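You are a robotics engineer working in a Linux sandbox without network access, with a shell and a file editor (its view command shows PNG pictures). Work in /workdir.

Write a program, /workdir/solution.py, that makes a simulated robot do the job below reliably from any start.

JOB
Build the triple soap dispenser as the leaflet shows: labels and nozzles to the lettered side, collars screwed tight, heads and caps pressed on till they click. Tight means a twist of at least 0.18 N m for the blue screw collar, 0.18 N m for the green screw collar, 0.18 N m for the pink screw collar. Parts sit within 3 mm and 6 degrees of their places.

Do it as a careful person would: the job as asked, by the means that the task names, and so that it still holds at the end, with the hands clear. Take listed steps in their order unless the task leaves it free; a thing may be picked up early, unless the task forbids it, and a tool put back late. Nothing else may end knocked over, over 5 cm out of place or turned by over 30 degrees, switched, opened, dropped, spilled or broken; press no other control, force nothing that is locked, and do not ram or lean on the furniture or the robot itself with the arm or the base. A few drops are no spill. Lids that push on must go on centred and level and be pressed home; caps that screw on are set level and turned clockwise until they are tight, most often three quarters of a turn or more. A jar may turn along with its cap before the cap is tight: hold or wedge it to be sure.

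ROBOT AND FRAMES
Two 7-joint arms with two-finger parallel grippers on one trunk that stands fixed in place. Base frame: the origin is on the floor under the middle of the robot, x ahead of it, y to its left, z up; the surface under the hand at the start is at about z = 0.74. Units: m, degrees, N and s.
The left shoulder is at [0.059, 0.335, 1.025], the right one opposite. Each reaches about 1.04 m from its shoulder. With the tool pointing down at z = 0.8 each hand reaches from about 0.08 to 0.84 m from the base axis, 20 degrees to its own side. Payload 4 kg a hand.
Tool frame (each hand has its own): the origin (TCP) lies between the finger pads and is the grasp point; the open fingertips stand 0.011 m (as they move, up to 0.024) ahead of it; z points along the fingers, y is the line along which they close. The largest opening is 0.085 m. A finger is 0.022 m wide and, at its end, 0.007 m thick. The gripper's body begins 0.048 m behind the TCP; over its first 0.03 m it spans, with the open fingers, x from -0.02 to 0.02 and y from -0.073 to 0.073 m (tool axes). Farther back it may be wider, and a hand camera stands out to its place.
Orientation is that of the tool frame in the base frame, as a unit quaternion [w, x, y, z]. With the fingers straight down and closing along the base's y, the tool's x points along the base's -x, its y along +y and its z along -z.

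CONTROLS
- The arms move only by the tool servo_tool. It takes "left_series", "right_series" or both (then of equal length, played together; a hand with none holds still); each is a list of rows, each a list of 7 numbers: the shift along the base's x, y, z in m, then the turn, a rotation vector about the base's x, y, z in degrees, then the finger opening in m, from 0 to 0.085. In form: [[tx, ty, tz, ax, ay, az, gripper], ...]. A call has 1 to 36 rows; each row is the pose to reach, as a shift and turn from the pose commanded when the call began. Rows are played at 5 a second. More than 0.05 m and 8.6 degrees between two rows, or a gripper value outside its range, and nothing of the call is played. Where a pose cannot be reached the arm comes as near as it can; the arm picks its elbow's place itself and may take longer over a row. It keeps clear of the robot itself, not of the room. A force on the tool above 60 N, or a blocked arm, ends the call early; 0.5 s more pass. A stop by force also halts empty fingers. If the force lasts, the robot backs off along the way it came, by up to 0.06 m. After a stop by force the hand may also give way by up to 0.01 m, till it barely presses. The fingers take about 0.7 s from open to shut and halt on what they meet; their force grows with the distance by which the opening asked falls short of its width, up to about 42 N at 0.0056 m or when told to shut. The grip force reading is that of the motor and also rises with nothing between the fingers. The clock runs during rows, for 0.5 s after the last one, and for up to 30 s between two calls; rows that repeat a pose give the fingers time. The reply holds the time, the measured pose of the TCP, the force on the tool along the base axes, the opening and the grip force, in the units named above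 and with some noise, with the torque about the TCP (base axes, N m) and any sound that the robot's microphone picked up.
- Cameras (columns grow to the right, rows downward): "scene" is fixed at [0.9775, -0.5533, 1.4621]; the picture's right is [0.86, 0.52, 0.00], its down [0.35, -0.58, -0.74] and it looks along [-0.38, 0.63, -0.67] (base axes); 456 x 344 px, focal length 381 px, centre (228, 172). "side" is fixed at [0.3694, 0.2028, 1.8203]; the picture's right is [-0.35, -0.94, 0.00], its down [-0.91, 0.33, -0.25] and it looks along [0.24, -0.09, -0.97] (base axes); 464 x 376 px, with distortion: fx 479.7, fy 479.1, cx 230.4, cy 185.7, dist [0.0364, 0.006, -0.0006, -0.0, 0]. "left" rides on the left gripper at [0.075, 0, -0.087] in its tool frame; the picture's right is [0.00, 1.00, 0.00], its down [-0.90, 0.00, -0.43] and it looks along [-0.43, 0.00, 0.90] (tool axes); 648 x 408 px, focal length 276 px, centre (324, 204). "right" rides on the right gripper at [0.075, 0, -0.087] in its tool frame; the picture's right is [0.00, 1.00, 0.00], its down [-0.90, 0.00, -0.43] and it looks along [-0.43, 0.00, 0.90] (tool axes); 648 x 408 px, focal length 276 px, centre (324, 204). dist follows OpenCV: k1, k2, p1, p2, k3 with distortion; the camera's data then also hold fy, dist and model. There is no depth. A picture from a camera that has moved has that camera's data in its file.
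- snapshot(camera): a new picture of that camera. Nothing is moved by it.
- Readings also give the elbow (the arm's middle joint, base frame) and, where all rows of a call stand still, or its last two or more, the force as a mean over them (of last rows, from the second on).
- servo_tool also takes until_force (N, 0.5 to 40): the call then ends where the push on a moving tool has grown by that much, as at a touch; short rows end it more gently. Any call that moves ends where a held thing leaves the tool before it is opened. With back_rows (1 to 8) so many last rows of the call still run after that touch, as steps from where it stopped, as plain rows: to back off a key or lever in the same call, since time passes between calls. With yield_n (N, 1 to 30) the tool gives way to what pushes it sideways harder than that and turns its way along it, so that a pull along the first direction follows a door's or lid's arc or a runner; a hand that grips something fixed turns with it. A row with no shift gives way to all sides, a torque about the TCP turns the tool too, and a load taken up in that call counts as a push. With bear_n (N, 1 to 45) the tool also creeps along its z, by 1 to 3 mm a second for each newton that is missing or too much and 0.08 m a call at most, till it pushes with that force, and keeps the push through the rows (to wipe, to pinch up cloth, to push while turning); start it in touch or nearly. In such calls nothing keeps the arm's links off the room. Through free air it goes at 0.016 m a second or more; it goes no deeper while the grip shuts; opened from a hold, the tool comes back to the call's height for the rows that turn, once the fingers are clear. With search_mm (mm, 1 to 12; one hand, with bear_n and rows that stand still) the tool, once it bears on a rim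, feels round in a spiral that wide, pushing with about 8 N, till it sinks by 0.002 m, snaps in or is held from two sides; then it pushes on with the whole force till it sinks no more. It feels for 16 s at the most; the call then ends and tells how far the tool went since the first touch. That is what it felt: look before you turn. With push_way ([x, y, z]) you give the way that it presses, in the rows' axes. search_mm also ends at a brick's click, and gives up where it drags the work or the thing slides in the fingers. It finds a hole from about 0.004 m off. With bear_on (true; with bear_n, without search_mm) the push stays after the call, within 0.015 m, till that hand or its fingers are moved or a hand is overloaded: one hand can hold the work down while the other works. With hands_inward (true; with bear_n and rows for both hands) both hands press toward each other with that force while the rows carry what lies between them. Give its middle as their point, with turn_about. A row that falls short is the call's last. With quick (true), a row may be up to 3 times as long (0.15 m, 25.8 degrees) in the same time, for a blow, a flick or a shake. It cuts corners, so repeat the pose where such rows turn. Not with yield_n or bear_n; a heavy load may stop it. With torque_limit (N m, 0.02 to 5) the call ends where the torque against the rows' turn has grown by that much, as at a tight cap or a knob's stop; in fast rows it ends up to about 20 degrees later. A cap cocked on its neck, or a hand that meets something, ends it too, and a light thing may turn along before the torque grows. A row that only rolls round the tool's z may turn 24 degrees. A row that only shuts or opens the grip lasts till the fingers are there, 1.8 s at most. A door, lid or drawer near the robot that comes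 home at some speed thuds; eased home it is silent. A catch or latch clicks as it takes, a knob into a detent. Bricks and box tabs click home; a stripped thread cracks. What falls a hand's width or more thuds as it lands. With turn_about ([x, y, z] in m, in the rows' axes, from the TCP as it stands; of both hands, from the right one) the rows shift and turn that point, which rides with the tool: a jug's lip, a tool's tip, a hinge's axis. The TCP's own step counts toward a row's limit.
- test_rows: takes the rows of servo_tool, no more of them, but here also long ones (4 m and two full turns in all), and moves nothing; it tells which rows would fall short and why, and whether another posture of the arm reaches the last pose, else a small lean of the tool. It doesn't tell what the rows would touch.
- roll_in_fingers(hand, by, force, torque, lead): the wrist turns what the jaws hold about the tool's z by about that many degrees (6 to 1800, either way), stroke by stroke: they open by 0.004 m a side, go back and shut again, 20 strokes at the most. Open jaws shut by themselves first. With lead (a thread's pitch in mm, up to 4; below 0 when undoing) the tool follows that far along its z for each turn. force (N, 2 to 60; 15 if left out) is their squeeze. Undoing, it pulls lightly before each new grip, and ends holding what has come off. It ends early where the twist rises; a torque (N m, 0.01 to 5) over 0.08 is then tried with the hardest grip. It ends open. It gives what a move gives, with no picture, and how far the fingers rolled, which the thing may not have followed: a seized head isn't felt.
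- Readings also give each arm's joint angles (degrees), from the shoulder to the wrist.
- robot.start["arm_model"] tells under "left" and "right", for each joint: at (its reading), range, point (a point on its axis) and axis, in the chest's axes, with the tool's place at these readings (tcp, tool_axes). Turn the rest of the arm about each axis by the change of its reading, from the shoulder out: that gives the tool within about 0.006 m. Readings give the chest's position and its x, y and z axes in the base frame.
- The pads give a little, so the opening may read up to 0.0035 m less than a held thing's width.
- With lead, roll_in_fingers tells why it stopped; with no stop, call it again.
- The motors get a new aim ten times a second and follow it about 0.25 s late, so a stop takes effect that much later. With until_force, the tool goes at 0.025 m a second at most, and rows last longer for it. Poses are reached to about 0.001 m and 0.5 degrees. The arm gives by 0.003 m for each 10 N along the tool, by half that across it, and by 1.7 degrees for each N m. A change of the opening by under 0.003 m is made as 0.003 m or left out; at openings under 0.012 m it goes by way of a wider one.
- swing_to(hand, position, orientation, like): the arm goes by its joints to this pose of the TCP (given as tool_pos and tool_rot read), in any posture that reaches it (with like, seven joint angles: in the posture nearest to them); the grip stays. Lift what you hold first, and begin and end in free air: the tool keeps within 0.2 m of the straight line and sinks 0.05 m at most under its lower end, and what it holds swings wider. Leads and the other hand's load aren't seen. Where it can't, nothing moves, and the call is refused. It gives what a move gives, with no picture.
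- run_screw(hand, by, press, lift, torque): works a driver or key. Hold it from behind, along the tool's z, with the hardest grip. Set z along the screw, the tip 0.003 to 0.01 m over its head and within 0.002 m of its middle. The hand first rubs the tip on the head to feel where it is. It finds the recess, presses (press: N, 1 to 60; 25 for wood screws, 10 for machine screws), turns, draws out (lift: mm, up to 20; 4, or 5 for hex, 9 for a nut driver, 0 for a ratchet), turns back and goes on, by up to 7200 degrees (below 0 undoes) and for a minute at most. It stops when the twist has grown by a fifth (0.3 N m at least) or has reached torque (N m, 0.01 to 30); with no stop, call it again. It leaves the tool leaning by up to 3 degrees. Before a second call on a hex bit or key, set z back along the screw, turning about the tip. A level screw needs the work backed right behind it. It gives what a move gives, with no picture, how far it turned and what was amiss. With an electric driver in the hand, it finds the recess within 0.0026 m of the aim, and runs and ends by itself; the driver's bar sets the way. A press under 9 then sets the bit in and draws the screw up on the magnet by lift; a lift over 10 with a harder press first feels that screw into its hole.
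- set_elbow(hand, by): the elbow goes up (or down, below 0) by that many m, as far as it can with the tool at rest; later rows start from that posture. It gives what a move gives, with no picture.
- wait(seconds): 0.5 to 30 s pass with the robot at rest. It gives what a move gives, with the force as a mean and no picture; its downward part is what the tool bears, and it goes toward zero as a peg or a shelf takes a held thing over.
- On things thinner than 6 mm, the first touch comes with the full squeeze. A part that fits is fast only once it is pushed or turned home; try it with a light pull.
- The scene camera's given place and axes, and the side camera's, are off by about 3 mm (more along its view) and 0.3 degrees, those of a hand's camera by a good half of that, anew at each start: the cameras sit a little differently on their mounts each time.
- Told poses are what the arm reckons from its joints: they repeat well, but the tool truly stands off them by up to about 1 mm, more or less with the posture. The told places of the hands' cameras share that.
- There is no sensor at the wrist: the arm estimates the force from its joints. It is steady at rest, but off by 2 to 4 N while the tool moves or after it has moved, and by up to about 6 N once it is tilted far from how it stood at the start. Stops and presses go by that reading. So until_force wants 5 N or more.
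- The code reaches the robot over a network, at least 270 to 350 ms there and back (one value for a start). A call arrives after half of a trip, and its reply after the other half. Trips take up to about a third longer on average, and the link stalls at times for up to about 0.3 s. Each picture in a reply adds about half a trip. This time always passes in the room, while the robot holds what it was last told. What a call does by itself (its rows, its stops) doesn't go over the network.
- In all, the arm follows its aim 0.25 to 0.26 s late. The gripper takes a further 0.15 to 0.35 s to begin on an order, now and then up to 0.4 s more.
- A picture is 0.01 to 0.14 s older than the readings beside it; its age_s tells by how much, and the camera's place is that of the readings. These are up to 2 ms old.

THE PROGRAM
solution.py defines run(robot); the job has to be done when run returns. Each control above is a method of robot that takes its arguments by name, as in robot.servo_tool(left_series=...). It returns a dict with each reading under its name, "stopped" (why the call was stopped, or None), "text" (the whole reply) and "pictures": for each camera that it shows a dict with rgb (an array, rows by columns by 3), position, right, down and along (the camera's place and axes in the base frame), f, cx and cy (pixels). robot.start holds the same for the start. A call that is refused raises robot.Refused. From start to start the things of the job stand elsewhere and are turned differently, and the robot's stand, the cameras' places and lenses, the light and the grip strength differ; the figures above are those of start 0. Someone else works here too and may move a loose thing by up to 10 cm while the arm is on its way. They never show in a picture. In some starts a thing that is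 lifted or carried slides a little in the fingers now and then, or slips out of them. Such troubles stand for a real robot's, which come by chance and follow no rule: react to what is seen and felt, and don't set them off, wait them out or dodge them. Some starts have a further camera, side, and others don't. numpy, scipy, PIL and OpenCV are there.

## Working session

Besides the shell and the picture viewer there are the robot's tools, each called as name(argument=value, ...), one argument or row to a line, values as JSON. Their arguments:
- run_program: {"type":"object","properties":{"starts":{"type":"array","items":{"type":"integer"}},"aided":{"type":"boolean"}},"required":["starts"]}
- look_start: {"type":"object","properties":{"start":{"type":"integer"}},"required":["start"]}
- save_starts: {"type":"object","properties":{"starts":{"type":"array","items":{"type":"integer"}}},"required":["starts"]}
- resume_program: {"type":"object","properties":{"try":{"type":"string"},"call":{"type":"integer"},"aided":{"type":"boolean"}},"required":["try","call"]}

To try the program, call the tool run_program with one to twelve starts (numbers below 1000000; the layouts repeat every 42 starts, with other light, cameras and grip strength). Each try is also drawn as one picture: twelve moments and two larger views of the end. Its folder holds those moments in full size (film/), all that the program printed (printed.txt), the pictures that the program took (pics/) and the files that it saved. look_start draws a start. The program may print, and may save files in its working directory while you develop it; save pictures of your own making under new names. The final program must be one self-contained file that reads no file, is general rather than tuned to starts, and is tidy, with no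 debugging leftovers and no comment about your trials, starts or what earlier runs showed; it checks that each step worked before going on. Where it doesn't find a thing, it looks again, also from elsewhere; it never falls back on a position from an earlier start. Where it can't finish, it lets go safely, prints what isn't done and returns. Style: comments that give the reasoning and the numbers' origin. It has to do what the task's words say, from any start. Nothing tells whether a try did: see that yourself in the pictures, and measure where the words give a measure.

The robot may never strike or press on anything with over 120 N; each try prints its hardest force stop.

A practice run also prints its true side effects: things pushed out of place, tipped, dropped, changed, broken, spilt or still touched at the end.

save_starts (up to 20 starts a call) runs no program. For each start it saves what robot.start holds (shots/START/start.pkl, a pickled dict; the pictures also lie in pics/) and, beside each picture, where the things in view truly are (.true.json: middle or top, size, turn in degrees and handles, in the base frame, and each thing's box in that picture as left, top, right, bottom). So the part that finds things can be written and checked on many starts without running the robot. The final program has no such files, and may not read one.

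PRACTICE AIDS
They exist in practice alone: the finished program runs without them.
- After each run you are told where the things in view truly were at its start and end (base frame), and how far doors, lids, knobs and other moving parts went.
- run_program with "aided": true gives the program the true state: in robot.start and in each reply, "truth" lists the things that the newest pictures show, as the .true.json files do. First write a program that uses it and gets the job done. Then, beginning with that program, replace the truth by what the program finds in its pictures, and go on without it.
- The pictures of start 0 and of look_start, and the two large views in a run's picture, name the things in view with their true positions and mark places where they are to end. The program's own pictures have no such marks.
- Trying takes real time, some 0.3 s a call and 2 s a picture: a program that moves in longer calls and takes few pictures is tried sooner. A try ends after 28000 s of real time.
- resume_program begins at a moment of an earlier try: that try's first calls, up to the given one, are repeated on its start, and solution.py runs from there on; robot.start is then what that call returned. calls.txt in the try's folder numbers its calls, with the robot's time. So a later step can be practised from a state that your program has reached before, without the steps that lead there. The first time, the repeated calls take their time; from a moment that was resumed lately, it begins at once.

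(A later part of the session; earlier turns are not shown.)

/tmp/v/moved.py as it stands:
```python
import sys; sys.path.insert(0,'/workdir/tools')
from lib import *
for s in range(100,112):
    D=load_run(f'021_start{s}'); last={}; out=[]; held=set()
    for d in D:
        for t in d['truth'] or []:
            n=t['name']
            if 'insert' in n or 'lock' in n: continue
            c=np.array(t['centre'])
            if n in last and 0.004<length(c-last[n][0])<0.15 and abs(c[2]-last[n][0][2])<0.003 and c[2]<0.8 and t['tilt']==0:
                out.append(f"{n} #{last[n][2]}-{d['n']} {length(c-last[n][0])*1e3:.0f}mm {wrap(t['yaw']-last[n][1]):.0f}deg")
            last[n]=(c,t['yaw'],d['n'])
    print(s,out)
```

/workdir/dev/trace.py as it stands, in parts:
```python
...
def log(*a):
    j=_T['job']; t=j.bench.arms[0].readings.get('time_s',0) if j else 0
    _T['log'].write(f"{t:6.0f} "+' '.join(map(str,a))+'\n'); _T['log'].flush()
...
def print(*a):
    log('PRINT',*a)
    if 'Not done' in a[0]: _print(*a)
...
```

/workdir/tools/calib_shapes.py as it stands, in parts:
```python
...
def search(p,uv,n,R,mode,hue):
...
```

```bash
cd /workdir && cat src/c_shape.py src/d_parts.py src/e_vision.py
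```

```text
# ------------------------------------------------------------------------------------------------
# Shapes: every part is a few upright prisms. The same model serves for seeing and for clearance.
# ------------------------------------------------------------------------------------------------

class Prism:
    """A rectangle of half sides a, b at (x, y), widened all round by r, from z0 up to z1; with no
    rectangle it is a cylinder. Sizes are given in mm. `edges` names the edges that show well
    enough to fit on: t(op), b(ottom), s(ides), in capitals if only where they form the outline
    or, of a hole, only from beneath."""

    def __init__(self, r, z0, z1, a=0.0, b=0.0, x=0.0, y=0.0, edges="TBS", n=28):
        self.r, self.z0, self.z1 = r / 1e3, z0 / 1e3, z1 / 1e3
        self.half, self.mid = np.array([a, b]) / 1e3, np.array([x, y]) / 1e3
        self.edges, self.side_count = edges, max(2, n // 4)
        self.ring, self.out = self.ring_of(n)
        round_corner = [self.r * heading(angle)[:2] for angle in range(15, 360, 30)]
        self.corners = np.array([[*(self.mid + np.sign(p) * self.half + p), z] for p in round_corner for z in (self.z0, self.z1)])

    def ring_of(self, n):
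        """About n points round the cross-section, with their outward normals."""
        points, normals = [], []
        if not self.half.any():
            normals = [heading(360 * k / n)[:2] for k in range(n)]
            points = [self.r * normal for normal in normals]
        else:
            for side in range(4):
                normal, along = heading(90 * side)[:2], heading(90 * side + 90)[:2]
                reach, span = self.half[side % 2], self.half[1 - side % 2]
                count = max(1, round(n * span / self.half.sum() / 2))
                for k in range(count):
                    points.append(normal * (reach + self.r) + along * span * ((2 * k + 1) / count - 1) * 0.94)
                    normals.append(normal)
        return np.array(points) + self.mid, np.array(normals)

    def flat_distance(self, xy):
        """Signed distance from the cross-section."""
        d = np.abs(xy - self.mid) - self.half
        return np.linalg.norm(np.maximum(d, 0), axis=-1) + np.minimum(d.max(axis=-1), 0) - self.r

    def distance(self, points):
        flat = self.flat_distance(points[..., :2])
        up = np.maximum(self.z0 - points[..., 2], points[..., 2] - self.z1)
        return np.hypot(np.maximum(flat, 0), np.maximum(up, 0)) + np.minimum(np.maximum(flat, up), 0)

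    def side_lines(self, eye):
        """The two upright lines where the wall turns away from the eye: foot points and normals."""
        to_eye = eye[:2] - self.mid
        lines = []
        for sign in (1, -1):
            corner = np.zeros(2)
            for _ in range(3):
                way = to_eye - corner
                spread = math.acos(min(1.0, self.r / max(length(way), 1e-6)))
                normal = heading(math.degrees(math.atan2(way[1], way[0]) + sign * spread))[:2]
                corner = np.sign(normal) * self.half
            lines.append((self.mid + corner + self.r * normal, normal))
        return lines


class Shape:
    """Solids less holes. `look` tells how its outline stands out: by 'hue', as 'dark', or 'any' way.
    Edges behind the shape `blind` are not used."""

    def __init__(self, solids, holes=(), look="any", blind=None):
        self.solids, self.holes, self.look, self.blind = solids, holes, look, blind
        self.height = max(s.z1 for s in solids)
        self.radius = max(length(np.abs(s.mid) + s.half) + s.r for s in solids)

    def distance(self, points):
        return np.min([s.distance(points) for s in self.solids], axis=0)

    def surface(self, spacing=0.005):
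        """Points all over the tops and walls, to keep the gripper away from."""
        points = []
        for s in self.solids:
            rim = s.ring_of(math.ceil((8 * s.half.sum() + 2 * math.pi * s.r) / spacing) + 4)[0]
            for z in np.linspace(s.z0, s.z1, math.ceil((s.z1 - s.z0) / spacing) + 1):
                points.append(np.column_stack([rim, np.full(len(rim), z)]))
            x, y = (np.arange(-size, size, spacing) + spacing / 2 for size in s.half + s.r)
            top = np.stack(np.meshgrid(x + s.mid[0], y + s.mid[1], s.z1), axis=-1).reshape(-1, 3)
            points.append(top[s.flat_distance(top[:, :2]) < 0])
        points = np.concatenate(points)
        for h in self.holes:
            points = points[h.distance(points) > 0]
        return points

    def blocks(self, points, eye, beyond=0.0):
        """Whether the shape lies between each point and the eye, or up to `beyond` times as far
        behind the point. All in the shape's frame."""
        way = eye - points
        rise = np.where(np.abs(way[:, 2]) < 1e-9, 1e-9, way[:, 2])
        flat = np.maximum((way[:, :2] ** 2).sum(axis=1), 1e-12)
        skin = 0.0002
        hit = np.zeros(len(points), bool)
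        for s in self.solids:
            ends = (np.array([[s.z0 + skin], [s.z1 - skin]]) - points[:, 2]) / rise
            nearest = ((s.mid - points[:, :2]) * way[:, :2]).sum(axis=1) / flat
            reach = (length(s.half) + s.r) / np.sqrt(flat)
            first = np.maximum(np.maximum(ends.min(axis=0), nearest - reach), -beyond)
            last = np.minimum(np.minimum(ends.max(axis=0), nearest + reach), 1.0)
            test = np.flatnonzero((last > first) & ~hit)
            if len(test):
                t = first[test] + np.linspace(0, 1, 11)[:, None] * (last - first)[test]
                along = points[test] + t[..., None] * way[test]
                inside = s.flat_distance(along[..., :2]) < -skin
                for h in self.holes:
                    if h.z0 < s.z1 and h.z1 > s.z0:
                        inside &= h.distance(along) > skin
                hit[test] = inside.any(axis=0)
        return hit

    def edges(self, eye):
        """Edge points as seen from the eye: place, direction across the edge (out of the solid or
        hole), whether it is a hole's, and whether it is in sight. All in the shape's frame."""
        rows = []
        for s in (*self.solids, *self.holes):
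            hole = s in self.holes
            for letter in s.edges:
                if letter in "sS":
                    count = s.side_count
                    heights = s.z0 + (s.z1 - s.z0) * (np.arange(count) + 0.5) / count
                    for foot, normal in s.side_lines(eye):
                        rows.append(np.column_stack([np.tile(foot, (count, 1)), heights, np.tile(
                            [*normal, 0, 0, 0, 1, hole, letter == "S"], (count, 1))]))
                elif not (hole and letter == "B" and eye[2] > s.z0):
                    z, up = (s.z1, 1.0) if letter in "tT" else (s.z0, -1.0)
                    one = np.ones(len(s.ring))
                    rows.append(np.column_stack([s.ring, z * one, s.out, (0 if hole else up) * one, -s.out[:, 1],
                                                 s.out[:, 0], 0 * one, hole * one, (letter.isupper() and not hole) * one]))
        rows = np.concatenate(rows)
        points, outward, tangent = rows[:, :3], rows[:, 3:6], rows[:, 6:9]
        hole, outline_only = rows[:, 9] > 0, rows[:, 10] > 0
        across = np.cross(tangent, eye - points)
        across /= np.maximum(np.linalg.norm(across, axis=1, keepdims=True), 1e-9)
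        across *= np.where((across * outward).sum(axis=1) < 0, -1.0, 1.0)[:, None]
        outline = ~self.blocks(points + 0.0008 * across, eye, beyond=2.0) & ~hole
        seen = ~self.blocks(points, eye) & (outline | ~outline_only)
        if self.blind:
            seen &= ~self.blind.blocks(points, eye)
        return points, across, hole, outline, seen
# ------------------------------------------------------------------------------------------------
# The parts. Sizes were measured by fitting these shapes to close pictures. A part's frame has its
# origin under its axis; labels and nozzles face its -y, and blue is at the stand's -x.
# ------------------------------------------------------------------------------------------------

TABLE = 0.74
COLOURS = ("blue", "green", "pink")
POCKETS = (-68, 0, 68)      # mm along the stand, in the order of COLOURS
POSTS = (-114, 114)
SLOTS = (-50, 0, 50)        # mm along the rack that holds the inserts


class Kind:
    """A shape, how to find it and how to hold it; lengths are given in mm.

    It looks the same again after `period` degrees (0: round). Standing `rest` above the table, it
    is sought by its cross-section at the `levels`, which repeats after `outline_period` degrees.
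    After a fall it is sought at the `leans`, in `steps` of degrees for its axis and about that.

    The pads close on its `width` within a `span` of heights, or on its flat sides at the places
    `flats` along x. Where it stands, the tool's yaw is one of `facets`, at which the pads lie flat on
    it and do not turn it; the fingertips go as `low` as this, and its axis passes `bite` behind them.
    It may be let go on the table at the leans in `rests`."""

    def __init__(self, shape, period=0, rest=0.0, levels=(), outline_period=None, leans=range(0, 181, 30), steps=(30, 30),
                 width=0.0, span=(0, 0), flats=(), facets=range(0, 360, 15), low=0.0, bite=0.0, rests=(0, 30, 90, 180)):
        self.shape, self.period, self.rest, self.levels = shape, period, rest / 1e3, levels
        self.outline_period, self.leans, self.steps = outline_period or period, leans, steps
        self.width, self.span, self.flats, self.facets = width / 1e3, np.divide(span, 1e3), flats, facets
        self.low, self.bite, self.rests = low / 1e3, bite / 1e3, rests
        self.cloud = shape.surface()
        self.middle, self.girth = self.cloud.mean(axis=0) * (0, 0, 1), max(s.r + s.half.min() for s in shape.solids)
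        self.size = np.linalg.norm(self.cloud - self.middle, axis=1).max()


STAND = Kind(Shape(
    [Prism(3, 0, 29.7, 127, 37, edges="tB", n=60)]
    + [Prism(7, 29.7, 93.5, x=x, edges="Ts", n=12) for x in POSTS]
    + [Prism(4, 93.5, 113, x=x, edges="s", n=12) for x in POSTS],
    [Prism(0, 8, 29.71, 24.7, 24.7, x=x, edges="tb", n=24) for x in POCKETS]),
    period=360, levels=(2, 29), outline_period=180)
BOTTLE = Kind(Shape(
    [Prism(4.5, 0, 84, 19.2, 19.2), Prism(14, 84, 112.5, edges="TS")],
    [Prism(10.7, 60, 112.51, edges="t")], "hue",
    blind=Shape([Prism(3.5, 20, 70, 16, y=-24)])),      # at a slant, its label would be taken for its outline
    period=360, levels=(3, 83), outline_period=90, leans=(0, 20, 40, 60, 75, 90, 110, 180), steps=(15, 45),
    width=28, span=(85, 112), facets=range(0, 360, 30), low=88, bite=12, rests=(0, 90))
YOKE = Kind(Shape(
    [Prism(6, 0, 8, 121, 18, edges="TB", n=60)],
    [Prism(15.3, -0.01, 8.01, x=x, edges="t", n=20) for x in POCKETS]
    + [Prism(4.8, -0.01, 8.01, x=x, edges="t", n=12) for x in POSTS], "dark"),
    period=180, rest=14, levels=(7,), leans=(0, 12, 25, 45), steps=(15, 6),
    width=48, flats=(0, -68, 68), facets=(0, 180), low=-2, bite=6, rests=(0,))
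CAP = Kind(Shape(
    [Prism(10.4, 0, 15.5), Prism(8.6, 15.5, 19, edges="T")],
    [Prism(4.3, -0.01, 13, edges="B", n=12)], "dark"),
    levels=(1, 15), width=20.8, span=(0, 15.5), low=4, bite=7)
INSERT = Kind(Shape(
    [Prism(3, 0, 44, edges="SB", n=20), Prism(7, 44, 52, edges=""), Prism(9.8, 52, 78, edges="S", n=20),
     Prism(13.4, 78, 80, edges="tB", n=24), Prism(6.9, 80, 102, edges="ts", n=16), Prism(3.7, 102, 120, edges="ts", n=12)]),
    leans=(0, 20, 40, 55, 70, 82, 95, 110), steps=(8, 0), width=13.6, span=(80, 102), low=83, bite=9, rests=(82, 55))
COLLAR = Kind(Shape(
    [Prism(17.3, 0, 17.5)],
    [Prism(7.5, 15, 17.51, edges="tB", n=20), Prism(14.7, -0.01, 15.01, edges="B", n=20)], "hue"),
    levels=(1, 17), width=34.6, span=(0, 17.5), low=5, bite=6)
HEAD = Kind(Shape(
    [Prism(11.9, 0, 16.6), Prism(10.7, 16.6, 20, edges="T"), Prism(0.5, 13, 17.5, 3.4, 13.5, y=-22, edges="TB", n=24)],
    [Prism(5.3, -0.01, 12, edges="B", n=12)], "hue"),
    period=360, levels=(15,), width=23.8, span=(0, 16.6), facets=np.arange(11.25, 360, 22.5), low=4, bite=7)
RACK = Kind(Shape(
    [Prism(0.5, 82, 90, 84.5, 24.5, edges="tb", n=40), Prism(0.5, 0, 7, 84.5, 34.5, edges="TB", n=40)]
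    + [Prism(0.5, 7, 82, 4, 24.5, x=x, edges="") for x in (-80, 80)], look="hue"), period=180, levels=(5, 89))
LABEL = Kind(Shape([Prism(1, 5, 25, 30, 0.5, y=-40)]))     # on the stand, before each pocket
TRESTLE = Kind(Shape([Prism(0.5, 0, 14, 5, 36, x=x, edges="") for x in (-34, 34)]), period=180)


class Part:
    def __init__(self, name, kind, pose=None, colour=None):
        self.name, self.kind, self.pose, self.colour = name, kind, pose, colour
        self.last_seen = None       # x and y, while it has no pose
        self.front_known = False    # for labelled parts: whether the pose tells which side has the label
        self.racked = kind is INSERT

    def lose(self, where):
        self.pose, self.last_seen, self.front_known = None, where[:2], False

    def at(self, pose):
        return Part(self.name, self.kind, pose, self.colour)

    @property
    def middle(self):
        return carry(self.pose, self.kind.middle)

    @property
    def stands(self):
        return lean_of(self.pose) < 0.1

    @property
    def cloud(self):
        return carry(self.pose, self.kind.cloud)


def fingertips(opening):
    """How far ahead of the TCP the tips stand: the fingers swing forward as they close."""
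    return float(np.interp(opening, (0.02, 0.045, 0.06, 0.072, 0.085), (0.024, 0.022, 0.019, 0.016, 0.011)))


def gripper_boxes(opening):
    """One half (y > 0) of the gripper as boxes, by low and high corner in the tool frame. Sizes are
    from its description and from pictures that one hand took of the other."""
    w, tip = opening * 500, fingertips(opening) * 1e3
    return np.array([
        [(-11, w, tip - 6), (11, w + 7, tip)],                          # fingertip
        [(-11, w, tip - 44), (11, w + 14, tip - 6)],                    # pad
        [(-18, w, -100), (18, w + 32, tip - 43)],                       # linkage
        [(-18, w, -100), (18, (w + 32 + 70) / 2, -35)],
        [(-20, 0, -100), (20, max(70, w + 32), -48)],                   # palm
        [(-56, 0, -125), (100, 45, -78)],                               # camera and its bracket
        [(-56, 0, -380), (80, 55, -125)]]) / 1e3                        # wrist
# ------------------------------------------------------------------------------------------------
# Seeing: pictures, and fitting shapes to their edges
# ------------------------------------------------------------------------------------------------

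# Weights on r, g, b that answer to one colour and not to grey, so shadows leave no edge in them.
HUE = {"blue": (-1.0, 0.0, 1.0), "green": (-0.5, 1.0, -0.5), "pink": (1.0, -1.0, 0.0),
       "wood": (1.0, 0.0, -1.0), "white": (-0.7, 0.0, 1.3)}


def ramp(value, low, high):
    return np.clip((value - low) / (high - low), 0, 1)


class View:
    """A picture, scaled so that the table reads (1, 1, 1) whatever the light and the camera."""

    def __init__(self, picture, arm):
        self.lens = np.array([[picture["f"], 0, picture["cx"] - 0.5], [0, picture["f"], picture["cy"] - 0.5], [0, 0, 1]])
        self.arm, self.tool, self.maps = arm, arm.pose, {}
        self.held = [arm.load.at(arm.pose @ arm.grip)] if arm.load else []
        half = gripper_boxes(arm.width)[:5]
        self.boxes = np.concatenate([half, np.sort(half * (1, -1, 1), axis=1)])
        rgb = np.asarray(picture["rgb"], np.float32)
        self.size = rgb.shape[1::-1]
        pixels = rgb[:int(0.6 * len(rgb)):4, ::4].reshape(-1, 3)
        grey = pixels[(np.ptp(pixels, axis=1) < 0.2 * pixels.max(axis=1)) & (pixels.min(axis=1) > 85)]
        self.rgb = rgb / np.float32(np.median(grey, axis=0) if len(grey) > 200 else 150.0)

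    @property
    def pose(self):
        return self.tool @ self.arm.mount

    def from_tool(self, tool):
        """The same camera with the tool elsewhere, to foresee what it would show from there."""
        view, move = copy.copy(self), tool @ inverse(self.tool)
        view.tool, view.held = tool, [part.at(move @ part.pose) for part in self.held]
        return view

    def project(self, points):
        """Pixels and depths."""
        local = carry(inverse(self.pose), points)
        return (local @ self.lens[:2].T) / np.maximum(local[..., 2:], 0.004), local[..., 2]

    def sample(self, image, pixels):
        pixels = np.float32(pixels)
        return cv2.remap(image, pixels[..., 0], pixels[..., 1], cv2.INTER_LINEAR, borderMode=cv2.BORDER_REPLICATE)

    def likeness(self, colour):
        """For each pixel, from 0 to 1, how much it looks like this colour."""
        if colour not in self.maps:
            r, g, b = cv2.split(cv2.GaussianBlur(self.rgb, (0, 0), 0.7))
            total = r + g + b + 0.25            # the constant keeps the grain of black things colourless
            self.maps[colour] = np.float32({
                "blue": lambda: ramp((b - r) / total, 0.07, 0.13) * ramp(b, 0.15, 0.3),
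                "green": lambda: ramp((g - np.maximum(r, b)) / total, 0.035, 0.075),
                "pink": lambda: ramp((r - g) / total, 0.07, 0.13) * ramp((b - g) / total, -0.02, 0.0),
                "wood": lambda: ramp((r - b) / total, 0.06, 0.12) * ramp((g - b) / total, 0.02, 0.05) * (r > g),
                "slate": lambda: np.interp(cv2.blur((b - r) / total, (3, 3)), (-0.004, 0.018, 0.05, 0.08), (0, 1, 1, 0)),
                "black": lambda: ramp(-np.maximum(np.maximum(r, g), b), -0.75, -0.42),
                "white": lambda: ramp(np.minimum(r, b) / self.shade(g), 1.06, 1.2),
                "bare": lambda: ramp(g, 0.55, 0.7) * ramp(-np.ptp([r, g, b], axis=0) / total, -0.05, -0.03),
            }[colour]())
        return self.maps[colour]

    def shade(self, light):
        """How bright the table is round each pixel; white parts are only a fifth brighter."""
        return cv2.medianBlur(np.uint8(128 * np.where(self.likeness("bare") > 0.5, np.minimum(light, 1.9), 1.0)), 71) / 128

    def open_pixels(self, parts):
        """1 where neither the gripper nor one of these parts is in the picture."""
        mask = np.ones(self.size[::-1], np.uint8)
        solids = [carry(self.tool, list(itertools.product(*box.T))) for box in self.boxes]
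        solids += [carry(part.pose, s.corners) for part in parts + self.held for s in part.kind.shape.solids]
        for corners in solids:
            pixels, depth = self.project(corners)
            if depth.min() > 0.005:
                cv2.fillConvexPoly(mask, cv2.convexHull(np.int32(np.round(pixels))), 0)
        return np.float32(cv2.erode(mask, np.ones((3, 3), np.uint8), borderValue=0))

    def shows(self, points, parts, but=None, margin=4):
        """Which points are in the picture and hidden neither by the gripper nor by a part."""
        pixels, depth = self.project(points)
        shown = (depth > 0.02) & ((pixels > margin) & (pixels < np.subtract(self.size, margin + 1))).all(axis=1)
        eye = self.pose[:3, 3]
        if shown.any():
            start = carry(inverse(self.tool), eye)
            way = carry(inverse(self.tool), points) - start
            cuts = (self.boxes[:, :, None] - start) / np.where(np.abs(way) < 1e-9, 1e-9, way)
            enter, leave = cuts.min(axis=1).max(axis=2), cuts.max(axis=1).min(axis=2)
            shown &= ~((enter < leave) & (enter < 1) & (leave > 0)).any(axis=0)
        way = points - eye
        way /= np.linalg.norm(way, axis=1, keepdims=True)
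        for part in parts + self.held:
            shape = part.kind.shape
            middle = carry(part.pose, (0, 0, shape.height / 2)) - eye
            test = shown & (middle @ middle - (way @ middle) ** 2 < shape.radius ** 2 + shape.height ** 2 / 4)
            if test.any() and part is not but:
                back = inverse(part.pose)
                shown[test] = ~shape.blocks(carry(back, points[test]), carry(back, eye))
        return shown

    def detail(self, points, parts, but=None):
        """How well the points show, as the mean of the pixels to a millimetre at each."""
        distance = np.linalg.norm(points - self.pose[:3, 3], axis=1)
        return float((self.shows(points, parts, but, margin=10) * 0.001 * self.lens[0, 0] / distance).mean())


class Edges:
    """A part's edges in one view: their points, how each one's pixel moves across the edge with the
    point (`pull`), how far off the picture's edge lies (`off`, in pixels) and how clear it is.
    They are sought `reach` m to either side, and 2 pixels at least."""

    def __init__(self, part, view, reach, others):
        shape, eye = part.kind.shape, view.pose[:3, 3]
        points, across, hole, outline, seen = shape.edges(carry(inverse(part.pose), eye))
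        points, across = carry(part.pose, points), across @ part.pose[:3, :3].T
        for side in (0.0015, -0.0015):          # an edge next to a cover would be taken for the cover's
            if seen.any():
                seen[seen] = view.shows(points[seen] + side * across[seen], others, but=part)
        self.view, self.points = view, points[seen]
        self.pull, self.off, self.weight, self.reach = np.zeros((0, 3)), np.zeros(0), np.zeros(0), np.zeros(0)
        if not seen.any():
            return
        pixels, depth = view.project(self.points)
        normal = across[seen] @ view.pose[:3, :2]
        scale = np.linalg.norm(normal, axis=1, keepdims=True)
        normal /= scale
        self.pull = across[seen] * view.lens[0, 0] / (depth[:, None] * scale)

        reach = max(2, round(reach * view.lens[0, 0] / np.median(depth)))
        steps = np.arange(-reach - 3, reach + 3.01, 0.5)
        line = pixels[:, None] + steps[:, None] * normal[:, None]
        profile = sum(view.sample(view.rgb, line + k * (normal[:, ::-1] * (1, -1))[:, None]) for k in (-1, 0, 1)) / 3
        slope = gaussian_filter1d(profile, 1.6, axis=1, order=1) * 2
        answer = np.sqrt((slope ** 2).mean(axis=2))
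        if shape.look == "hue":
            answer[outline[seen]] = -(slope @ HUE[part.colour])[outline[seen]]
            answer[hole[seen]] = np.maximum(slope.mean(axis=2), slope @ HUE[part.colour])[hole[seen]]
        elif shape.look == "dark":
            answer[outline[seen]] = slope.mean(axis=2)[outline[seen]]
        peak = (answer >= np.roll(answer, 1, axis=1)) & (answer >= np.roll(answer, -1, axis=1)) & (np.abs(steps) <= reach)
        best = np.where(peak, answer * np.exp(-0.8 * (steps / reach) ** 2), -1).argmax(axis=1).clip(1, len(steps) - 2)
        rows = np.arange(len(best))
        before, top, after = (answer[rows, best + k] for k in (-1, 0, 1))
        self.off = steps[best] + 0.25 * np.clip((before - after) / np.minimum(before - 2 * top + after, -1e-9), -2, 2)
        self.reach = np.full(len(rows), reach)
        self.weight = ramp(top, 0.012, 0.05) * peak[rows, best]        # grain alone gives slopes of about 0.01

    def slopes(self, about):
        """How `off` shrinks with a shift (m) and a turn (degrees) about this point."""
        return np.hstack([self.pull, np.radians(np.cross(self.points - about, self.pull))])


EDGE_NOISE = 0.6    # pixels; about twice the scatter, since neighbouring points err alike


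def solve(edges, slopes, moved, freedom):
    """The step that best explains the edges, ignoring strays, given that the unknowns have already
    `moved` from where they were believed to within `freedom`; the doubt left in each; and the share
    of the edge points that then lie within a pixel of a clear edge."""
    off, weight, reach = (np.concatenate([getattr(e, name) for e in edges]) for name in ("off", "weight", "reach"))
    prior = 1 / np.maximum(freedom, 1e-7) ** 2
    step = np.zeros(len(prior))
    for narrowing in np.geomspace(1, 4, 6):
        weights = weight / (1 + ((off - slopes @ step) * narrowing / reach) ** 2) ** 2 / EDGE_NOISE ** 2
        normal = slopes.T @ (slopes * weights[:, None]) + np.diag(prior)
        step = np.linalg.solve(normal, slopes.T @ (weights * off) - prior * moved)
    support = (np.sqrt(weight) * (np.abs(off - slopes @ step) < 1.0)).sum() / max(len(off), 1)
    return step, np.sqrt(np.diag(np.linalg.inv(normal))), float(support)


def nudge(step, about):
    return frame(about + step[:3], turn(step[3:])) @ frame(-about)


def narrowing_from(reach):
    return [reach / 2 ** k for k in range(5) if reach / 2 ** k > 0.0012] + [0.0, 0.0]


class Fit:
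    """Moves the parts as one body onto their edges in the views. `freedom` gives the doubt in x, y, z
    and in the turns about them, along the axes of `pivot` and about its origin."""

    def __init__(self, parts, views, others, freedom, reach, pivot=None):
        pivot = frame(parts[0].pose[:3, 3]) if pivot is None else pivot
        axes = np.kron(np.eye(2), pivot[:3, :3])
        self.moved = np.zeros(6)
        for within in narrowing_from(reach):
            edges = [Edges(part, view, within, others) for part in parts for view in views]
            slopes = np.concatenate([e.slopes(pivot[:3, 3]) for e in edges]) @ axes
            step, self.doubt, self.support = solve(edges, slopes, self.moved, np.array(freedom, float))
            for part in parts:
                part.pose = nudge(axes @ step, pivot[:3, 3]) @ part.pose
            pivot = shifted(pivot, *(axes @ step)[:3])
            self.moved += step
        self.count = len(slopes)


def on_table(xy, yaw, z=0.0):
    return (xy, xy, z, 0, 0, yaw)


def calibrate(arm, views, parts):
    """Finds how the camera sits on its mount: the same parts must show in the same places in views
    taken with the tool turned different ways. The parts' places are solved along with it."""
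    parts = [part.at(part.pose) for part in parts]
    freedom = np.array([0.002] * 3 + [0.25] * 3 + [0.003, 0.003, 2.0] * len(parts))
    moved = np.zeros(len(freedom))
    for within in narrowing_from(0.006):
        edges, slopes = [], []
        for (k, part), view in itertools.product(enumerate(parts), views):
            edges.append(Edges(part, view, within, parts))
            slopes.append(np.zeros((len(edges[-1].off), len(freedom))))
            slopes[-1][:, :6] = -edges[-1].slopes(view.pose[:3, 3]) @ np.kron(np.eye(2), view.pose[:3, :3])
            slopes[-1][:, 6 + 3 * k:9 + 3 * k] = edges[-1].slopes(part.pose[:3, 3])[:, [0, 1, 5]]
        step = solve(edges, np.concatenate(slopes), moved, freedom)[0]
        moved += step
        arm.mount = arm.mount @ nudge(step[:6], np.zeros(3))
        for part, (x, y, yaw) in zip(parts, step[6:].reshape(-1, 3)):
            part.pose = nudge(np.array([x, y, 0, 0, 0, yaw]), part.pose[:3, 3]) @ part.pose
```

```bash
cd /workdir && cat src/f_fallen.py src/f_find.py
```

```text
# ------------------------------------------------------------------------------------------------
# Finding a thing that has fallen, whichever way up it lies
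# ------------------------------------------------------------------------------------------------

def lookalikes(part, known):
    """The known things that show the part's colour too; all of them have black holes or shadows."""
    alike = [other for other in known if part.colour in (other.colour, "black") or (other.kind, part.colour) == (BOTTLE, "white")]
    return alike + [Part("label", LABEL, stand.pose @ frame((x / 1e3, 0, 0))) for stand in known if stand.kind is STAND
                    for colour, x in zip(COLOURS, POCKETS) if colour == part.colour]


def sighting(part, views, known, room, area, refuted=()):
    """The point where the views show a patch of the part's colour that no known thing explains, and
    its contrast, from 0 to 1. It is taken to be low down unless the views agree on a higher place."""
    ground, alike, best = Ground(area, 0.004), lookalikes(part, known), (0.0, None)
    allowed = room.free(ground.xy) > -0.015
    for point in refuted:
        allowed &= np.linalg.norm(ground.xy - point[:2], axis=2) > 0.03
    for z in np.arange(0.01, 0.14, 0.015) if len(views) > 1 else [0.01]:
        filled = ground.footprints(views, lambda view: view.likeness(part.colour), [TABLE + z], alike)[0]
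        inner, outer = (cv2.GaussianBlur(filled, (0, 0), spread * part.kind.girth / ground.cell) for spread in (0.6, 2.4))
        contrast = (inner - outer) * allowed * (1 - 2 * z)
        peak = np.unravel_index(contrast.argmax(), contrast.shape)
        if contrast[peak] > best[0]:
            best = (float(contrast[peak]), np.array([*ground.xy[peak], TABLE + z]))
    return best


class Window:
    """One view round a point, on a small grid square to the line of sight: 1 where it shows the
    part's colour, -1 where it does not, and about 0 where something else covers or explains it."""
    HALF = 48

    def __init__(self, view, part, known, middle, cell):
        self.eye = view.pose[:3, 3]
        self.axes = Rotation.align_vectors([middle - self.eye], [(0, 0, 1)])[0].as_matrix()
        self.scale = length(middle - self.eye) / cell
        rows, columns = np.mgrid[-self.HALF:self.HALF + 1, -self.HALF:self.HALF + 1] * cell
        points = middle + columns[..., None] * self.axes[:, 0] + rows[..., None] * self.axes[:, 1]
        pixels = view.project(points)[0]
        likeness = view.sample(cv2.GaussianBlur(view.likeness(part.colour), (0, 0), 0.4 * view.lens[0, 0] / self.scale), pixels)
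        if part.kind is BOTTLE:         # its label is 36 mm wide
            likeness = cv2.morphologyEx(likeness, cv2.MORPH_CLOSE, disc(13))
        if part.kind is INSERT:         # only the lit half of its width is brighter than the table
            likeness = np.minimum(2.5 * likeness, 1)
        level = self.eye + (points - self.eye) * np.clip((middle[2] - self.eye[2]) / (points[..., 2:] - self.eye[2]), 0.3, 1)
        self.free = (view.sample(view.open_pixels(lookalikes(part, known)), pixels)
                     * np.maximum(view.shows(level.reshape(-1, 3), known).reshape(rows.shape), likeness))
        self.votes = np.float32((2 * likeness - 1) * self.free - 0.1 * (1 - self.free))

    def cells(self, points):
        local = (points - self.eye) @ self.axes
        return np.float32(local[..., :2] * self.scale / local[..., 2:] + self.HALF)

    def outline(self, kind, pose):
        mask = np.zeros(self.votes.shape, np.float32)
        for s in kind.shape.solids:
            cv2.fillConvexPoly(mask, cv2.convexHull(np.int32(16 * self.cells(carry(pose, s.corners)))), 1, shift=4)
        return mask


def rough_poses(part, views, known, point, count=8):
    """The unlike poses near this point whose outlines take in most of the part's colour."""
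    kind, ranked, poses = part.kind, [], []
    windows = [Window(view, part, known, point, kind.size / 20) for view in views]
    shifts = np.stack(np.mgrid[-13:14, -13:14, -8:9], axis=-1).reshape(-1, 3) * kind.size / 16
    cells = [window.cells(point + shifts)[None] for window in windows]
    step, spin = kind.steps
    for lean in kind.leans:
        ways = np.linspace(0, 360, max(1, round(360 * math.sin(math.radians(lean)) / step)), endpoint=False)
        for way, about in itertools.product(ways, np.arange(0, kind.outline_period, spin) if kind.period else [0]):
            pose = frame(point, turn((0, 0, way)) @ turn((0, lean, 0)) @ turn((0, 0, about))) @ frame(-kind.middle)
            votes = sum(cv2.remap(cv2.filter2D(window.votes, -1, window.outline(kind, pose)[20:-20, 20:-20], borderType=cv2.BORDER_CONSTANT),
                                  at, None, cv2.INTER_LINEAR)[0] for window, at in zip(windows, cells))
            votes[carry(pose, kind.cloud)[:, 2].min() + shifts[:, 2] < TABLE - kind.size / 16] = -np.inf
            ranked.append((votes.max(), shifted(pose, *shifts[votes.argmax()])))
    for _, pose in sorted(ranked, key=lambda entry: -entry[0]):
        if len(poses) < count and all(length(turn_between(pose, other)) > 1.2 * step for other in poses):
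            poses.append(pose)
    return poses


def bore_shows(part, views):
    """From -1 to 1: whether the ends that face the cameras are open at the foot and shut at the top,
    as a cap's are. Its bore is half as bright as the face round it, or less."""
    marks, ring = [], np.array([heading(angle) for angle in range(0, 360, 30)])
    for view, (z, sign) in itertools.product(views, ((0, -1), (part.kind.shape.height, 1))):
        way = view.pose[:3, 3] - part.middle
        if sign * way @ part.pose[:3, 2] > 0.4 * length(way):
            bore, face = (np.median(view.sample(view.rgb, view.project(carry(part.pose, r * ring + (0, 0, z)))[0][None]))
                          for r in (0.002, 0.0072))
            marks.append(sign * np.clip(4 * bore / (face + 0.01) - 3, -1, 1))
    return sum(marks) / max(len(marks), 1)


def unsupported(part, known):
    """By how much the part would be sunk into the table, or clear of all that could bear it."""
    gap = part.cloud[:, 2].min() - TABLE
    if gap > 0.002 and known:
        gap = min(gap, KDTree(np.concatenate([other.cloud for other in known])).query(part.cloud)[0].min())
    return max(0.0, abs(gap) - 0.002)


def recognise(part, views, known, point):
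    """Looks for the part near this point and sets its pose; tells whether it was found. Outlines
    hardly tell top from bottom, so the best of them are fitted to the edges both ways up."""
    kind = part.kind
    point = carry(rough_poses(part, views, known, point)[0], kind.middle)
    poses = rough_poses(part, views, known, point)
    poses += [pose @ frame(2 * kind.middle, turn((0, 180, 0))) for pose in poses[:3] if kind is not YOKE]
    windows = [Window(view, part, known, point, kind.size / 20) for view in views]
    fits = []
    for pose in poses:
        trial = part.at(pose)
        for reach in (max(kind.size / 7, 0.003), 0.003):
            fit = Fit([trial], views, known, (reach, reach, reach, *np.divide(kind.steps, 2)[[0, 0, 1]] * (1, 1, bool(kind.period))),
                      reach, pivot=trial.pose @ frame(kind.middle))
        masks = [window.outline(kind, trial.pose) for window in windows]
        fill = (sum((mask * window.votes).sum() for mask, window in zip(masks, windows))
                / max(sum((mask * window.free).sum() for mask, window in zip(masks, windows)), 1))
        bore = bore_shows(trial, views) if kind is CAP else 0.0
        fits.append((fit.support + fill / 4 + bore / 8 - unsupported(trial, known) / 0.02, fit, fill, trial.pose))
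    fits.sort(key=lambda entry: -entry[0])
    score, fit, fill, pose = fits[0]
    log(part.name, [(round(float(a), 2), round(b.support, 2), b.count, round(float(c), 2), round(lean_of(p))) for a, b, c, p in fits[:4]])
    if min(score, fit.support) < 0.45 or fit.support * fit.count < 45 or fill < -0.4:
        return False
    part.pose = settled(part.at(pose), views, known, fit.support)
    return True


def settled(part, views, known, support):
    """A free fit is off by up to 4 degrees and 2 mm. So the part is taken to stand upright, and to
    touch the table, where the edges allow that."""
    if lean_of(part.pose) < 12:
        trial = part.at(upright(*part.middle, yaw_of(part.pose)) @ frame(-part.kind.middle))
        if Fit([trial], views, known, on_table(0.002, 3 if part.kind.period else 0, 0.002), 0.002).support > support - 0.08:
            part = trial
    gap = part.cloud[:, 2].min() - TABLE
    if gap < 0.003:
        part.pose = shifted(part.pose, z=-gap)
        Fit([part], views, known, on_table(0.002, 0), 0.002)
    return part.pose
# ------------------------------------------------------------------------------------------------
# Finding things on the table
# ------------------------------------------------------------------------------------------------

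class Ground:
    """A piece of the table (x and y from, x and y to) as a grid onto which pictures are mapped."""

    def __init__(self, area, cell):
        self.corner, self.cell = np.array(area[:2]), cell
        self.shape = tuple(int((high - low) / cell) for low, high in zip(area[:2], area[2:]))
        self.xy = self.corner + cell * np.stack(np.mgrid[:self.shape[0], :self.shape[1]], axis=-1)

    def map(self, view, image, z):
        """The image as it would lie on the level plane at this height; 0 where it has nothing."""
        plane = np.array([[0, self.cell, self.corner[0]], [self.cell, 0, self.corner[1]], [0, 0, z], [0, 0, 1]])
        to_picture = view.lens @ (inverse(view.pose) @ plane)[:3]
        mapped = cv2.warpPerspective(image, to_picture, self.shape[::-1], flags=cv2.INTER_LINEAR | cv2.WARP_INVERSE_MAP)
        mapped[(self.xy - view.pose[:2, 3]) @ view.pose[:2, 2] + (z - view.pose[2, 3]) * view.pose[2, 2] < 0.02] = 0
        return mapped

    def footprints(self, views, image_of, levels, known):
        """Where something stands that shows in image_of(view) at all these heights, as a mean over the
        views, and where any view sees. The known parts hide what is behind them; near views count most."""
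        total, weight = np.zeros((2, *self.shape), np.float32)
        for view in views:
            free = view.open_pixels(known)
            seen = np.min([self.map(view, free, z) for z in levels], axis=0) > 0.9
            seen = seen * (0.1 / (((self.xy - view.pose[:2, 3]) ** 2).sum(axis=2) + 0.1)) ** 2
            total += seen * np.min([self.map(view, image_of(view), z) for z in levels], axis=0)
            weight += seen
        return total / np.maximum(weight, 1e-6), weight > 0.02


def disc(cells):
    return cv2.getStructuringElement(cv2.MORPH_ELLIPSE, (cells, cells))


def largest_patch(mask):
    """The convex outline of the mask's largest patch, filled."""
    patch = np.zeros(mask.shape, np.uint8)
    outlines = cv2.findContours(np.uint8(mask), cv2.RETR_EXTERNAL, cv2.CHAIN_APPROX_SIMPLE)[0]
    if outlines:
        cv2.fillConvexPoly(patch, cv2.convexHull(max(outlines, key=cv2.contourArea)), 1)
    return patch


class Room:
    """The table's front and right edges, and what stands on it besides the job: leaflet and caddy."""

    def __init__(self, views):
        self.ground = ground = Ground((0.12, -0.75, 1.15, 0.75), 0.005)
        x, y = ground.xy[..., 0], ground.xy[..., 1]
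        bare = ground.footprints(views, lambda view: view.likeness("bare"), [TABLE], [])[0]
        self.front = float(x[np.argmax(bare[:, np.abs(y[0]) < 0.55].mean(axis=1) > 0.6), 0])
        gap = (bare[(x[:, 0] > self.front) & (x[:, 0] < self.front + 0.3)].mean(axis=0) < 0.3) & (y[0] < -0.5)
        self.right = float(y[0, gap].max(initial=-0.7))
        self.area = (self.front - 0.03, self.right - 0.03, self.front + 0.62, 0.64)

        # Paper reads over 1.17 and the caddy under 0.5; the table's rear half reads 0.7 to 1.05.
        light, seen = ground.footprints(views, lambda view: view.rgb.mean(axis=2), [TABLE], [])
        rear = seen & (x > self.front + 0.33)
        leaflet = largest_patch(cv2.morphologyEx(np.uint8(rear & (light > 1.13)), cv2.MORPH_CLOSE, disc(3)))
        # A dark picture fills one corner of the leaflet, so its patch is squared off.
        breadth = leaflet[:leaflet.any(axis=1).argmax() + 30].max(axis=0)
        leaflet = np.maximum.accumulate(cv2.dilate(leaflet, np.ones((1, 51), np.uint8))) & breadth
        caddy = largest_patch(cv2.morphologyEx(np.uint8(rear & (light < 0.55)), cv2.MORPH_OPEN, disc(21)))
        clutter = leaflet | caddy
        self.gaps = ground.cell * (cv2.distanceTransform(1 - clutter, cv2.DIST_L2, 3) - cv2.distanceTransform(clutter, cv2.DIST_L2, 3))
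        # The leaflet leans back by 30 degrees and is 0.26 m high. The caddy's handle is 0.21 m high,
        # and its rim, at 0.11, stands out by 2 cm.
        height = np.maximum(np.minimum(1.73 * ground.cell * np.cumsum(leaflet, axis=0), 0.27) * leaflet,
                            np.minimum(0.12 + ground.cell * cv2.distanceTransform(caddy, cv2.DIST_L2, 3), 0.22) * caddy)
        self.height = cv2.dilate(np.float32(height), disc(3))
        height = self.height[::2, ::2]
        lowest = cv2.erode(height, disc(3))
        rim = [(*xy, TABLE + 0.11) for xy in ground.xy[cv2.dilate(caddy, disc(9)) > cv2.dilate(caddy, disc(5))]]
        self.cloud = np.array(rim + [(*xy, TABLE + z) for xy, low, top in zip(ground.xy[::2, ::2][height > 0], lowest[height > 0], height[height > 0])
                                     for z in np.arange(top, low - 0.005, -0.01)]).reshape(-1, 3)

    def cells(self, xy):
        return tuple(np.moveaxis(np.clip(np.int32((xy - self.ground.corner) / self.ground.cell), 0, np.subtract(self.ground.shape, 1)), -1, 0))

    def hides(self, point, eye):
        """The share of the line of sight that runs through the leaflet or the caddy."""
        line = np.linspace(point, eye, 20)
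        return float((line[:, 2] < TABLE + self.height[self.cells(line[:, :2])] - 0.02).mean())

    def free(self, xy):
        """How far these points are inside the open part of the table."""
        return np.minimum(self.gaps[self.cells(xy)], (xy - (self.front, self.right)).min(axis=-1))


def candidates(part, views, known, room, area, count=3):
    """Poses at which the part's footprint is filled with its colour and has none around it, with
    that contrast from 0 to 1, the best first."""
    kind = part.kind
    ground = Ground(area, 0.005 if kind.shape.radius > 0.05 else 0.0025)
    levels = [TABLE + kind.rest + z / 1e3 for z in kind.levels]
    filled, seen = ground.footprints(views, lambda view: view.likeness(part.colour), levels, known)
    if kind.shape.radius > 0.05:        # holes, pockets and inserts leave gaps of up to 30 mm in the big parts
        filled = cv2.morphologyEx(filled, cv2.MORPH_CLOSE, disc(7))
    seen = np.float32(seen & (ground.xy > (room.front, room.right)).all(axis=-1))
    size = math.ceil((kind.shape.radius + 0.012) / ground.cell)
    grid = np.stack([*np.mgrid[-size:size + 1, -size:size + 1] * ground.cell, np.zeros((2 * size + 1,) * 2)], axis=-1)
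    solids = [s for s in kind.shape.solids if s.z0 < kind.levels[-1] / 1e3 <= s.z1]
    spacing = math.degrees(0.005 / kind.shape.radius)
    best, best_yaw = np.zeros((2, *ground.shape))
    for yaw in np.arange(0, kind.outline_period, spacing) if kind.outline_period else [0.0]:
        distance = np.min([s.flat_distance((grid @ turn((0, 0, yaw)))[..., :2]) for s in solids], axis=0)
        means = []
        for zone, unseen in ((distance < -0.001, 0.0), ((distance > 0.002) & (distance < 0.006 + ground.cell), 0.5)):
            zone = np.float32(zone / zone.sum())
            share, found = (cv2.filter2D(image, -1, zone, borderType=cv2.BORDER_CONSTANT) for image in (seen, filled * seen))
            means.append((found + unseen * np.maximum(0.7 - share, 0)) / np.maximum(share, 0.7))
        better = means[0] - means[1] > best
        best[better], best_yaw[better] = (means[0] - means[1])[better], yaw
    best *= room.free(ground.xy) > 0
    found = []
    for _ in range(count):
        peak = np.unravel_index(best.argmax(), best.shape)
        found.append((float(best[peak]), upright(*ground.xy[peak], TABLE + kind.rest, best_yaw[peak])))
        best[np.linalg.norm(ground.xy - ground.xy[peak], axis=2) < max(0.02, kind.shape.radius / 2)] = 0
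    return found


def locate(part, views, known, room, area):
    """Looks for the part standing on the table and sets its pose; tells whether it was found. Each
    view judges by itself, since two of them may disagree by some millimetres about a place."""
    best, yaw = (0.0, None), 8 if part.kind.period else 0
    for contrast, pose in candidates(part, views, known, room, area):
        if contrast > max(0.2, best[0]):
            trial = part.at(pose)
            clearest = sorted(views, key=lambda view: -view.detail(trial.cloud[::5], known))[:3]
            Fit([trial], clearest, known, on_table(0.005, yaw), 0.006 + trial.kind.shape.radius / 20)
            fits = [Fit([trial.at(trial.pose)], [view], known, on_table(0.003, yaw / 4), 0.004) for view in clearest]
            support = sum(fit.support * fit.count for fit in fits) / max(sum(fit.count for fit in fits), 1)
            log(part.name, round(contrast, 2), round(support, 2), np.round(trial.pose[:2, 3], 3))
            if support > 0.45 and contrast * support > best[0]:
                best = (contrast * support, trial.pose)
    if best[0]:
        part.pose = best[1]
    return best[0] > 0


def sharpness(view, points, normal):
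    """How many pixels a centimetre takes up across a patch that faces this way."""
    way = view.pose[:3, 3] - points.mean(axis=0)
    return max(0.0, 0.01 * view.lens[0, 0] * (way @ normal) / length(way) ** 2)


def label_patches(part, pose):
    """Where the labels would be with the part in this pose: points, and the colour that tells. The
    stand has three coloured ones of 56 by 16 mm; a bottle's is white, on a wall of its own colour."""
    if part.kind is STAND:
        return [(carry(pose, np.array([(x + dx, -40.5, z) for dx in range(-20, 21, 5) for z in (13, 15, 17)]) / 1e3), colour)
                for colour, x in zip(COLOURS, POCKETS)]
    return [(carry(pose, np.array([(x, -24.2, z) for x in (-10, -5, 0, 5, 10) for z in range(32, 61, 7)]) / 1e3), part.colour)]


def read_front(part, views, others):
    """Turns the pose of a bottle or the stand so that its -y is the labelled side; tells whether
    that side could be made out."""
    sides = [part.pose @ upright(0, 0, 0, yaw) for yaw in range(0, 360, part.kind.outline_period)]
    evidence, marks = [], []
    for pose in sides:
        total = weight = 0.0
        for (points, colour), view in itertools.product(label_patches(part, pose), views):
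            pixels, shown = sharpness(view, points, -pose[:3, 1]), view.shows(points, others, but=part)
            if pixels > 1.5 and shown.mean() > 0.5:
                share = view.sample(view.likeness(colour), view.project(points[shown])[0][None]).mean()
                total += pixels * ((share - 0.25 if part.kind is STAND else 0.65 - share))
                weight += pixels
        marks.append((round(float(total / max(weight, 1e-6)), 2), round(float(weight), 1)))
        evidence.append(total / max(weight, 4.0))       # an unseen side has none either way
    log(part.name, marks)
    part.pose = sides[int(np.argmax(evidence))]
    first, second = sorted(evidence)[:-3:-1]
    return first - second > 0.2
```

```bash
cd /workdir && ls runs | tail -30 | tr '\n' ' '; echo; cat tools/moved.py; python3 - <<'E'
import glob,re,numpy as np
s=[];c=[]
for f in glob.glob('runs/02[5-9]*/log.txt')+glob.glob('runs/03[0-2]*/log.txt'):
    for l in open(f):
        m=re.search(r'build \[.*?\] ([\d.]+) (\d+)',l)
        if m: s.append(float(m[1])); c.append(int(m[2]))
s=np.array(s);c=np.array(c)
print(len(s),np.percentile(s,[0,0.1,0.5,1,2,5,25,50,75]),np.percentile(c,[0,1,5,50]))
print(sorted(zip(s,c))[:25])
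E
grep -n "build\|PRINT\|TAKE" runs/032_start116/log.txt | head -30
```

```text
027_start118 027_start119 027_start120 027_start121 027_start122 027_start123 028_start114 028_start116 028_start117 028_start119 028_start120 028_start121 028_start122 028_start123 029_start117 030_start117 031_start114 031_start116 031_start117 031_start119 031_start121 031_start122 032_start116 032_start117 032_start121 032_start122 033_start124 033_start125 033_start126 033_start127 
exec(open('/workdir/tools/lib.py').read())
D=load_run(sys.argv[1]); last=None
for d in D:
    t=[t for t in d['truth'] or [] if sys.argv[2] in t['name']]
    if t:
        c=np.array(t[0]['centre'])
        if last is not None and length(c-last[1])>0.002: print(last[0],'->',d['n'],last[1],c)
        last=(d['n'],c)
829 [0.36    0.40968 0.48    0.48    0.5     0.56    0.66    0.72    0.78   ] [ 37.    47.28 104.   302.  ]
[(np.float64(0.36), np.int64(97)), (np.float64(0.42), np.int64(153)), (np.float64(0.44), np.int64(85)), (np.float64(0.47), np.int64(246)), (np.float64(0.48), np.int64(144)), (np.float64(0.48), np.int64(170)), (np.float64(0.48), np.int64(223)), (np.float64(0.48), np.int64(260)), (np.float64(0.48), np.int64(269)), (np.float64(0.48), np.int64(618)), (np.float64(0.49), np.int64(146)), (np.float64(0.49), np.int64(224)), (np.float64(0.49), np.int64(248)), (np.float64(0.49), np.int64(249)), (np.float64(0.49), np.int64(516)), (np.float64(0.5), np.int64(37)), (np.float64(0.5), np.int64(250)), (np.float64(0.5), np.int64(311)), (np.float64(0.5), np.int64(428)), (np.float64(0.51), np.int64(220)), (np.float64(0.51), np.int64(222)), (np.float64(0.51), np.int64(323)), (np.float64(0.51), np.int64(339)), (np.float64(0.51), np.int64(628)), (np.float64(0.52), np.int64(322))]
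52:    72 TAKE blue head left cost 0.1 tilt 0 0 lean 0 0 roll 143 141
62:   120 PRINT Setback: test
74:   155 TAKE blue head left cost 11.0 tilt -42 15 lean 87 30 roll 85 86
99:   226 TAKE green head right cost 0.4 tilt -10 -10 lean 0 0 roll 35 35
108:   266 PRINT Setback: test
120:   291 TAKE green head right cost 20.7 tilt 42 -45 lean 177 90 roll 170 65
146:   359 TAKE green head right cost 11.0 tilt 45 -15 lean 90 30 roll 121 55
169:   422 TAKE pink head left cost 0.1 tilt 0 0 lean 0 0 roll 151 153
178:   461 PRINT Setback: test
190:   495 TAKE pink head left cost 21.4 tilt -45 45 lean 179 90 roll 82 113
211:   564 TAKE pink head left cost 13.4 tilt -30 30 lean 90 30 roll 64 106
234:   626 TAKE blue head left cost 0.1 tilt 0 0 lean 0 0 roll 47 46
243:   663 PRINT Setback: test
255:   692 TAKE blue head right cost 37.5 tilt -3 60 lean 93 30 roll 118 133
278:   757 TAKE blue head left cost 14.5 tilt 39 -23 lean 92 30 roll 74 80
301:   830 TAKE green head left cost 0.1 tilt 0 0 lean 0 0 roll 232 231
313:   873 PRINT Setback: test
327:   909 TAKE green head right cost 11.9 tilt 48 -15 lean 93 30 roll 119 76
348:   967 TAKE pink head left cost 0.1 tilt 0 0 lean 0 0 roll 179 176
357:  1006 PRINT Setback: test
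384:  1086 TAKE pink head left cost 22.5 tilt 42 -45 lean 173 90 roll 113 28
408:  1156 TAKE green collar left cost 0.7 tilt -10 -10 lean 0 0 roll 127 144
417:  1192 PRINT Setback: test
429:  1226 TAKE green collar left cost 24.3 tilt -46 45 lean 178 90 roll 254 277
453:  1297 TAKE green collar right cost 10.2 tilt -15 45 lean 90 30 roll 116 145
477:  1364 TAKE cap left cost 0.8 tilt 10 10 lean 0 0 roll 135 143
486:  1402 PRINT Setback: test
498:  1433 TAKE cap left cost 23.9 tilt 45 -45 lean 179 90 roll 111 64
521:  1492 TAKE cap left cost 6.5 tilt -20 37 lean 88 30 roll 282 248
```

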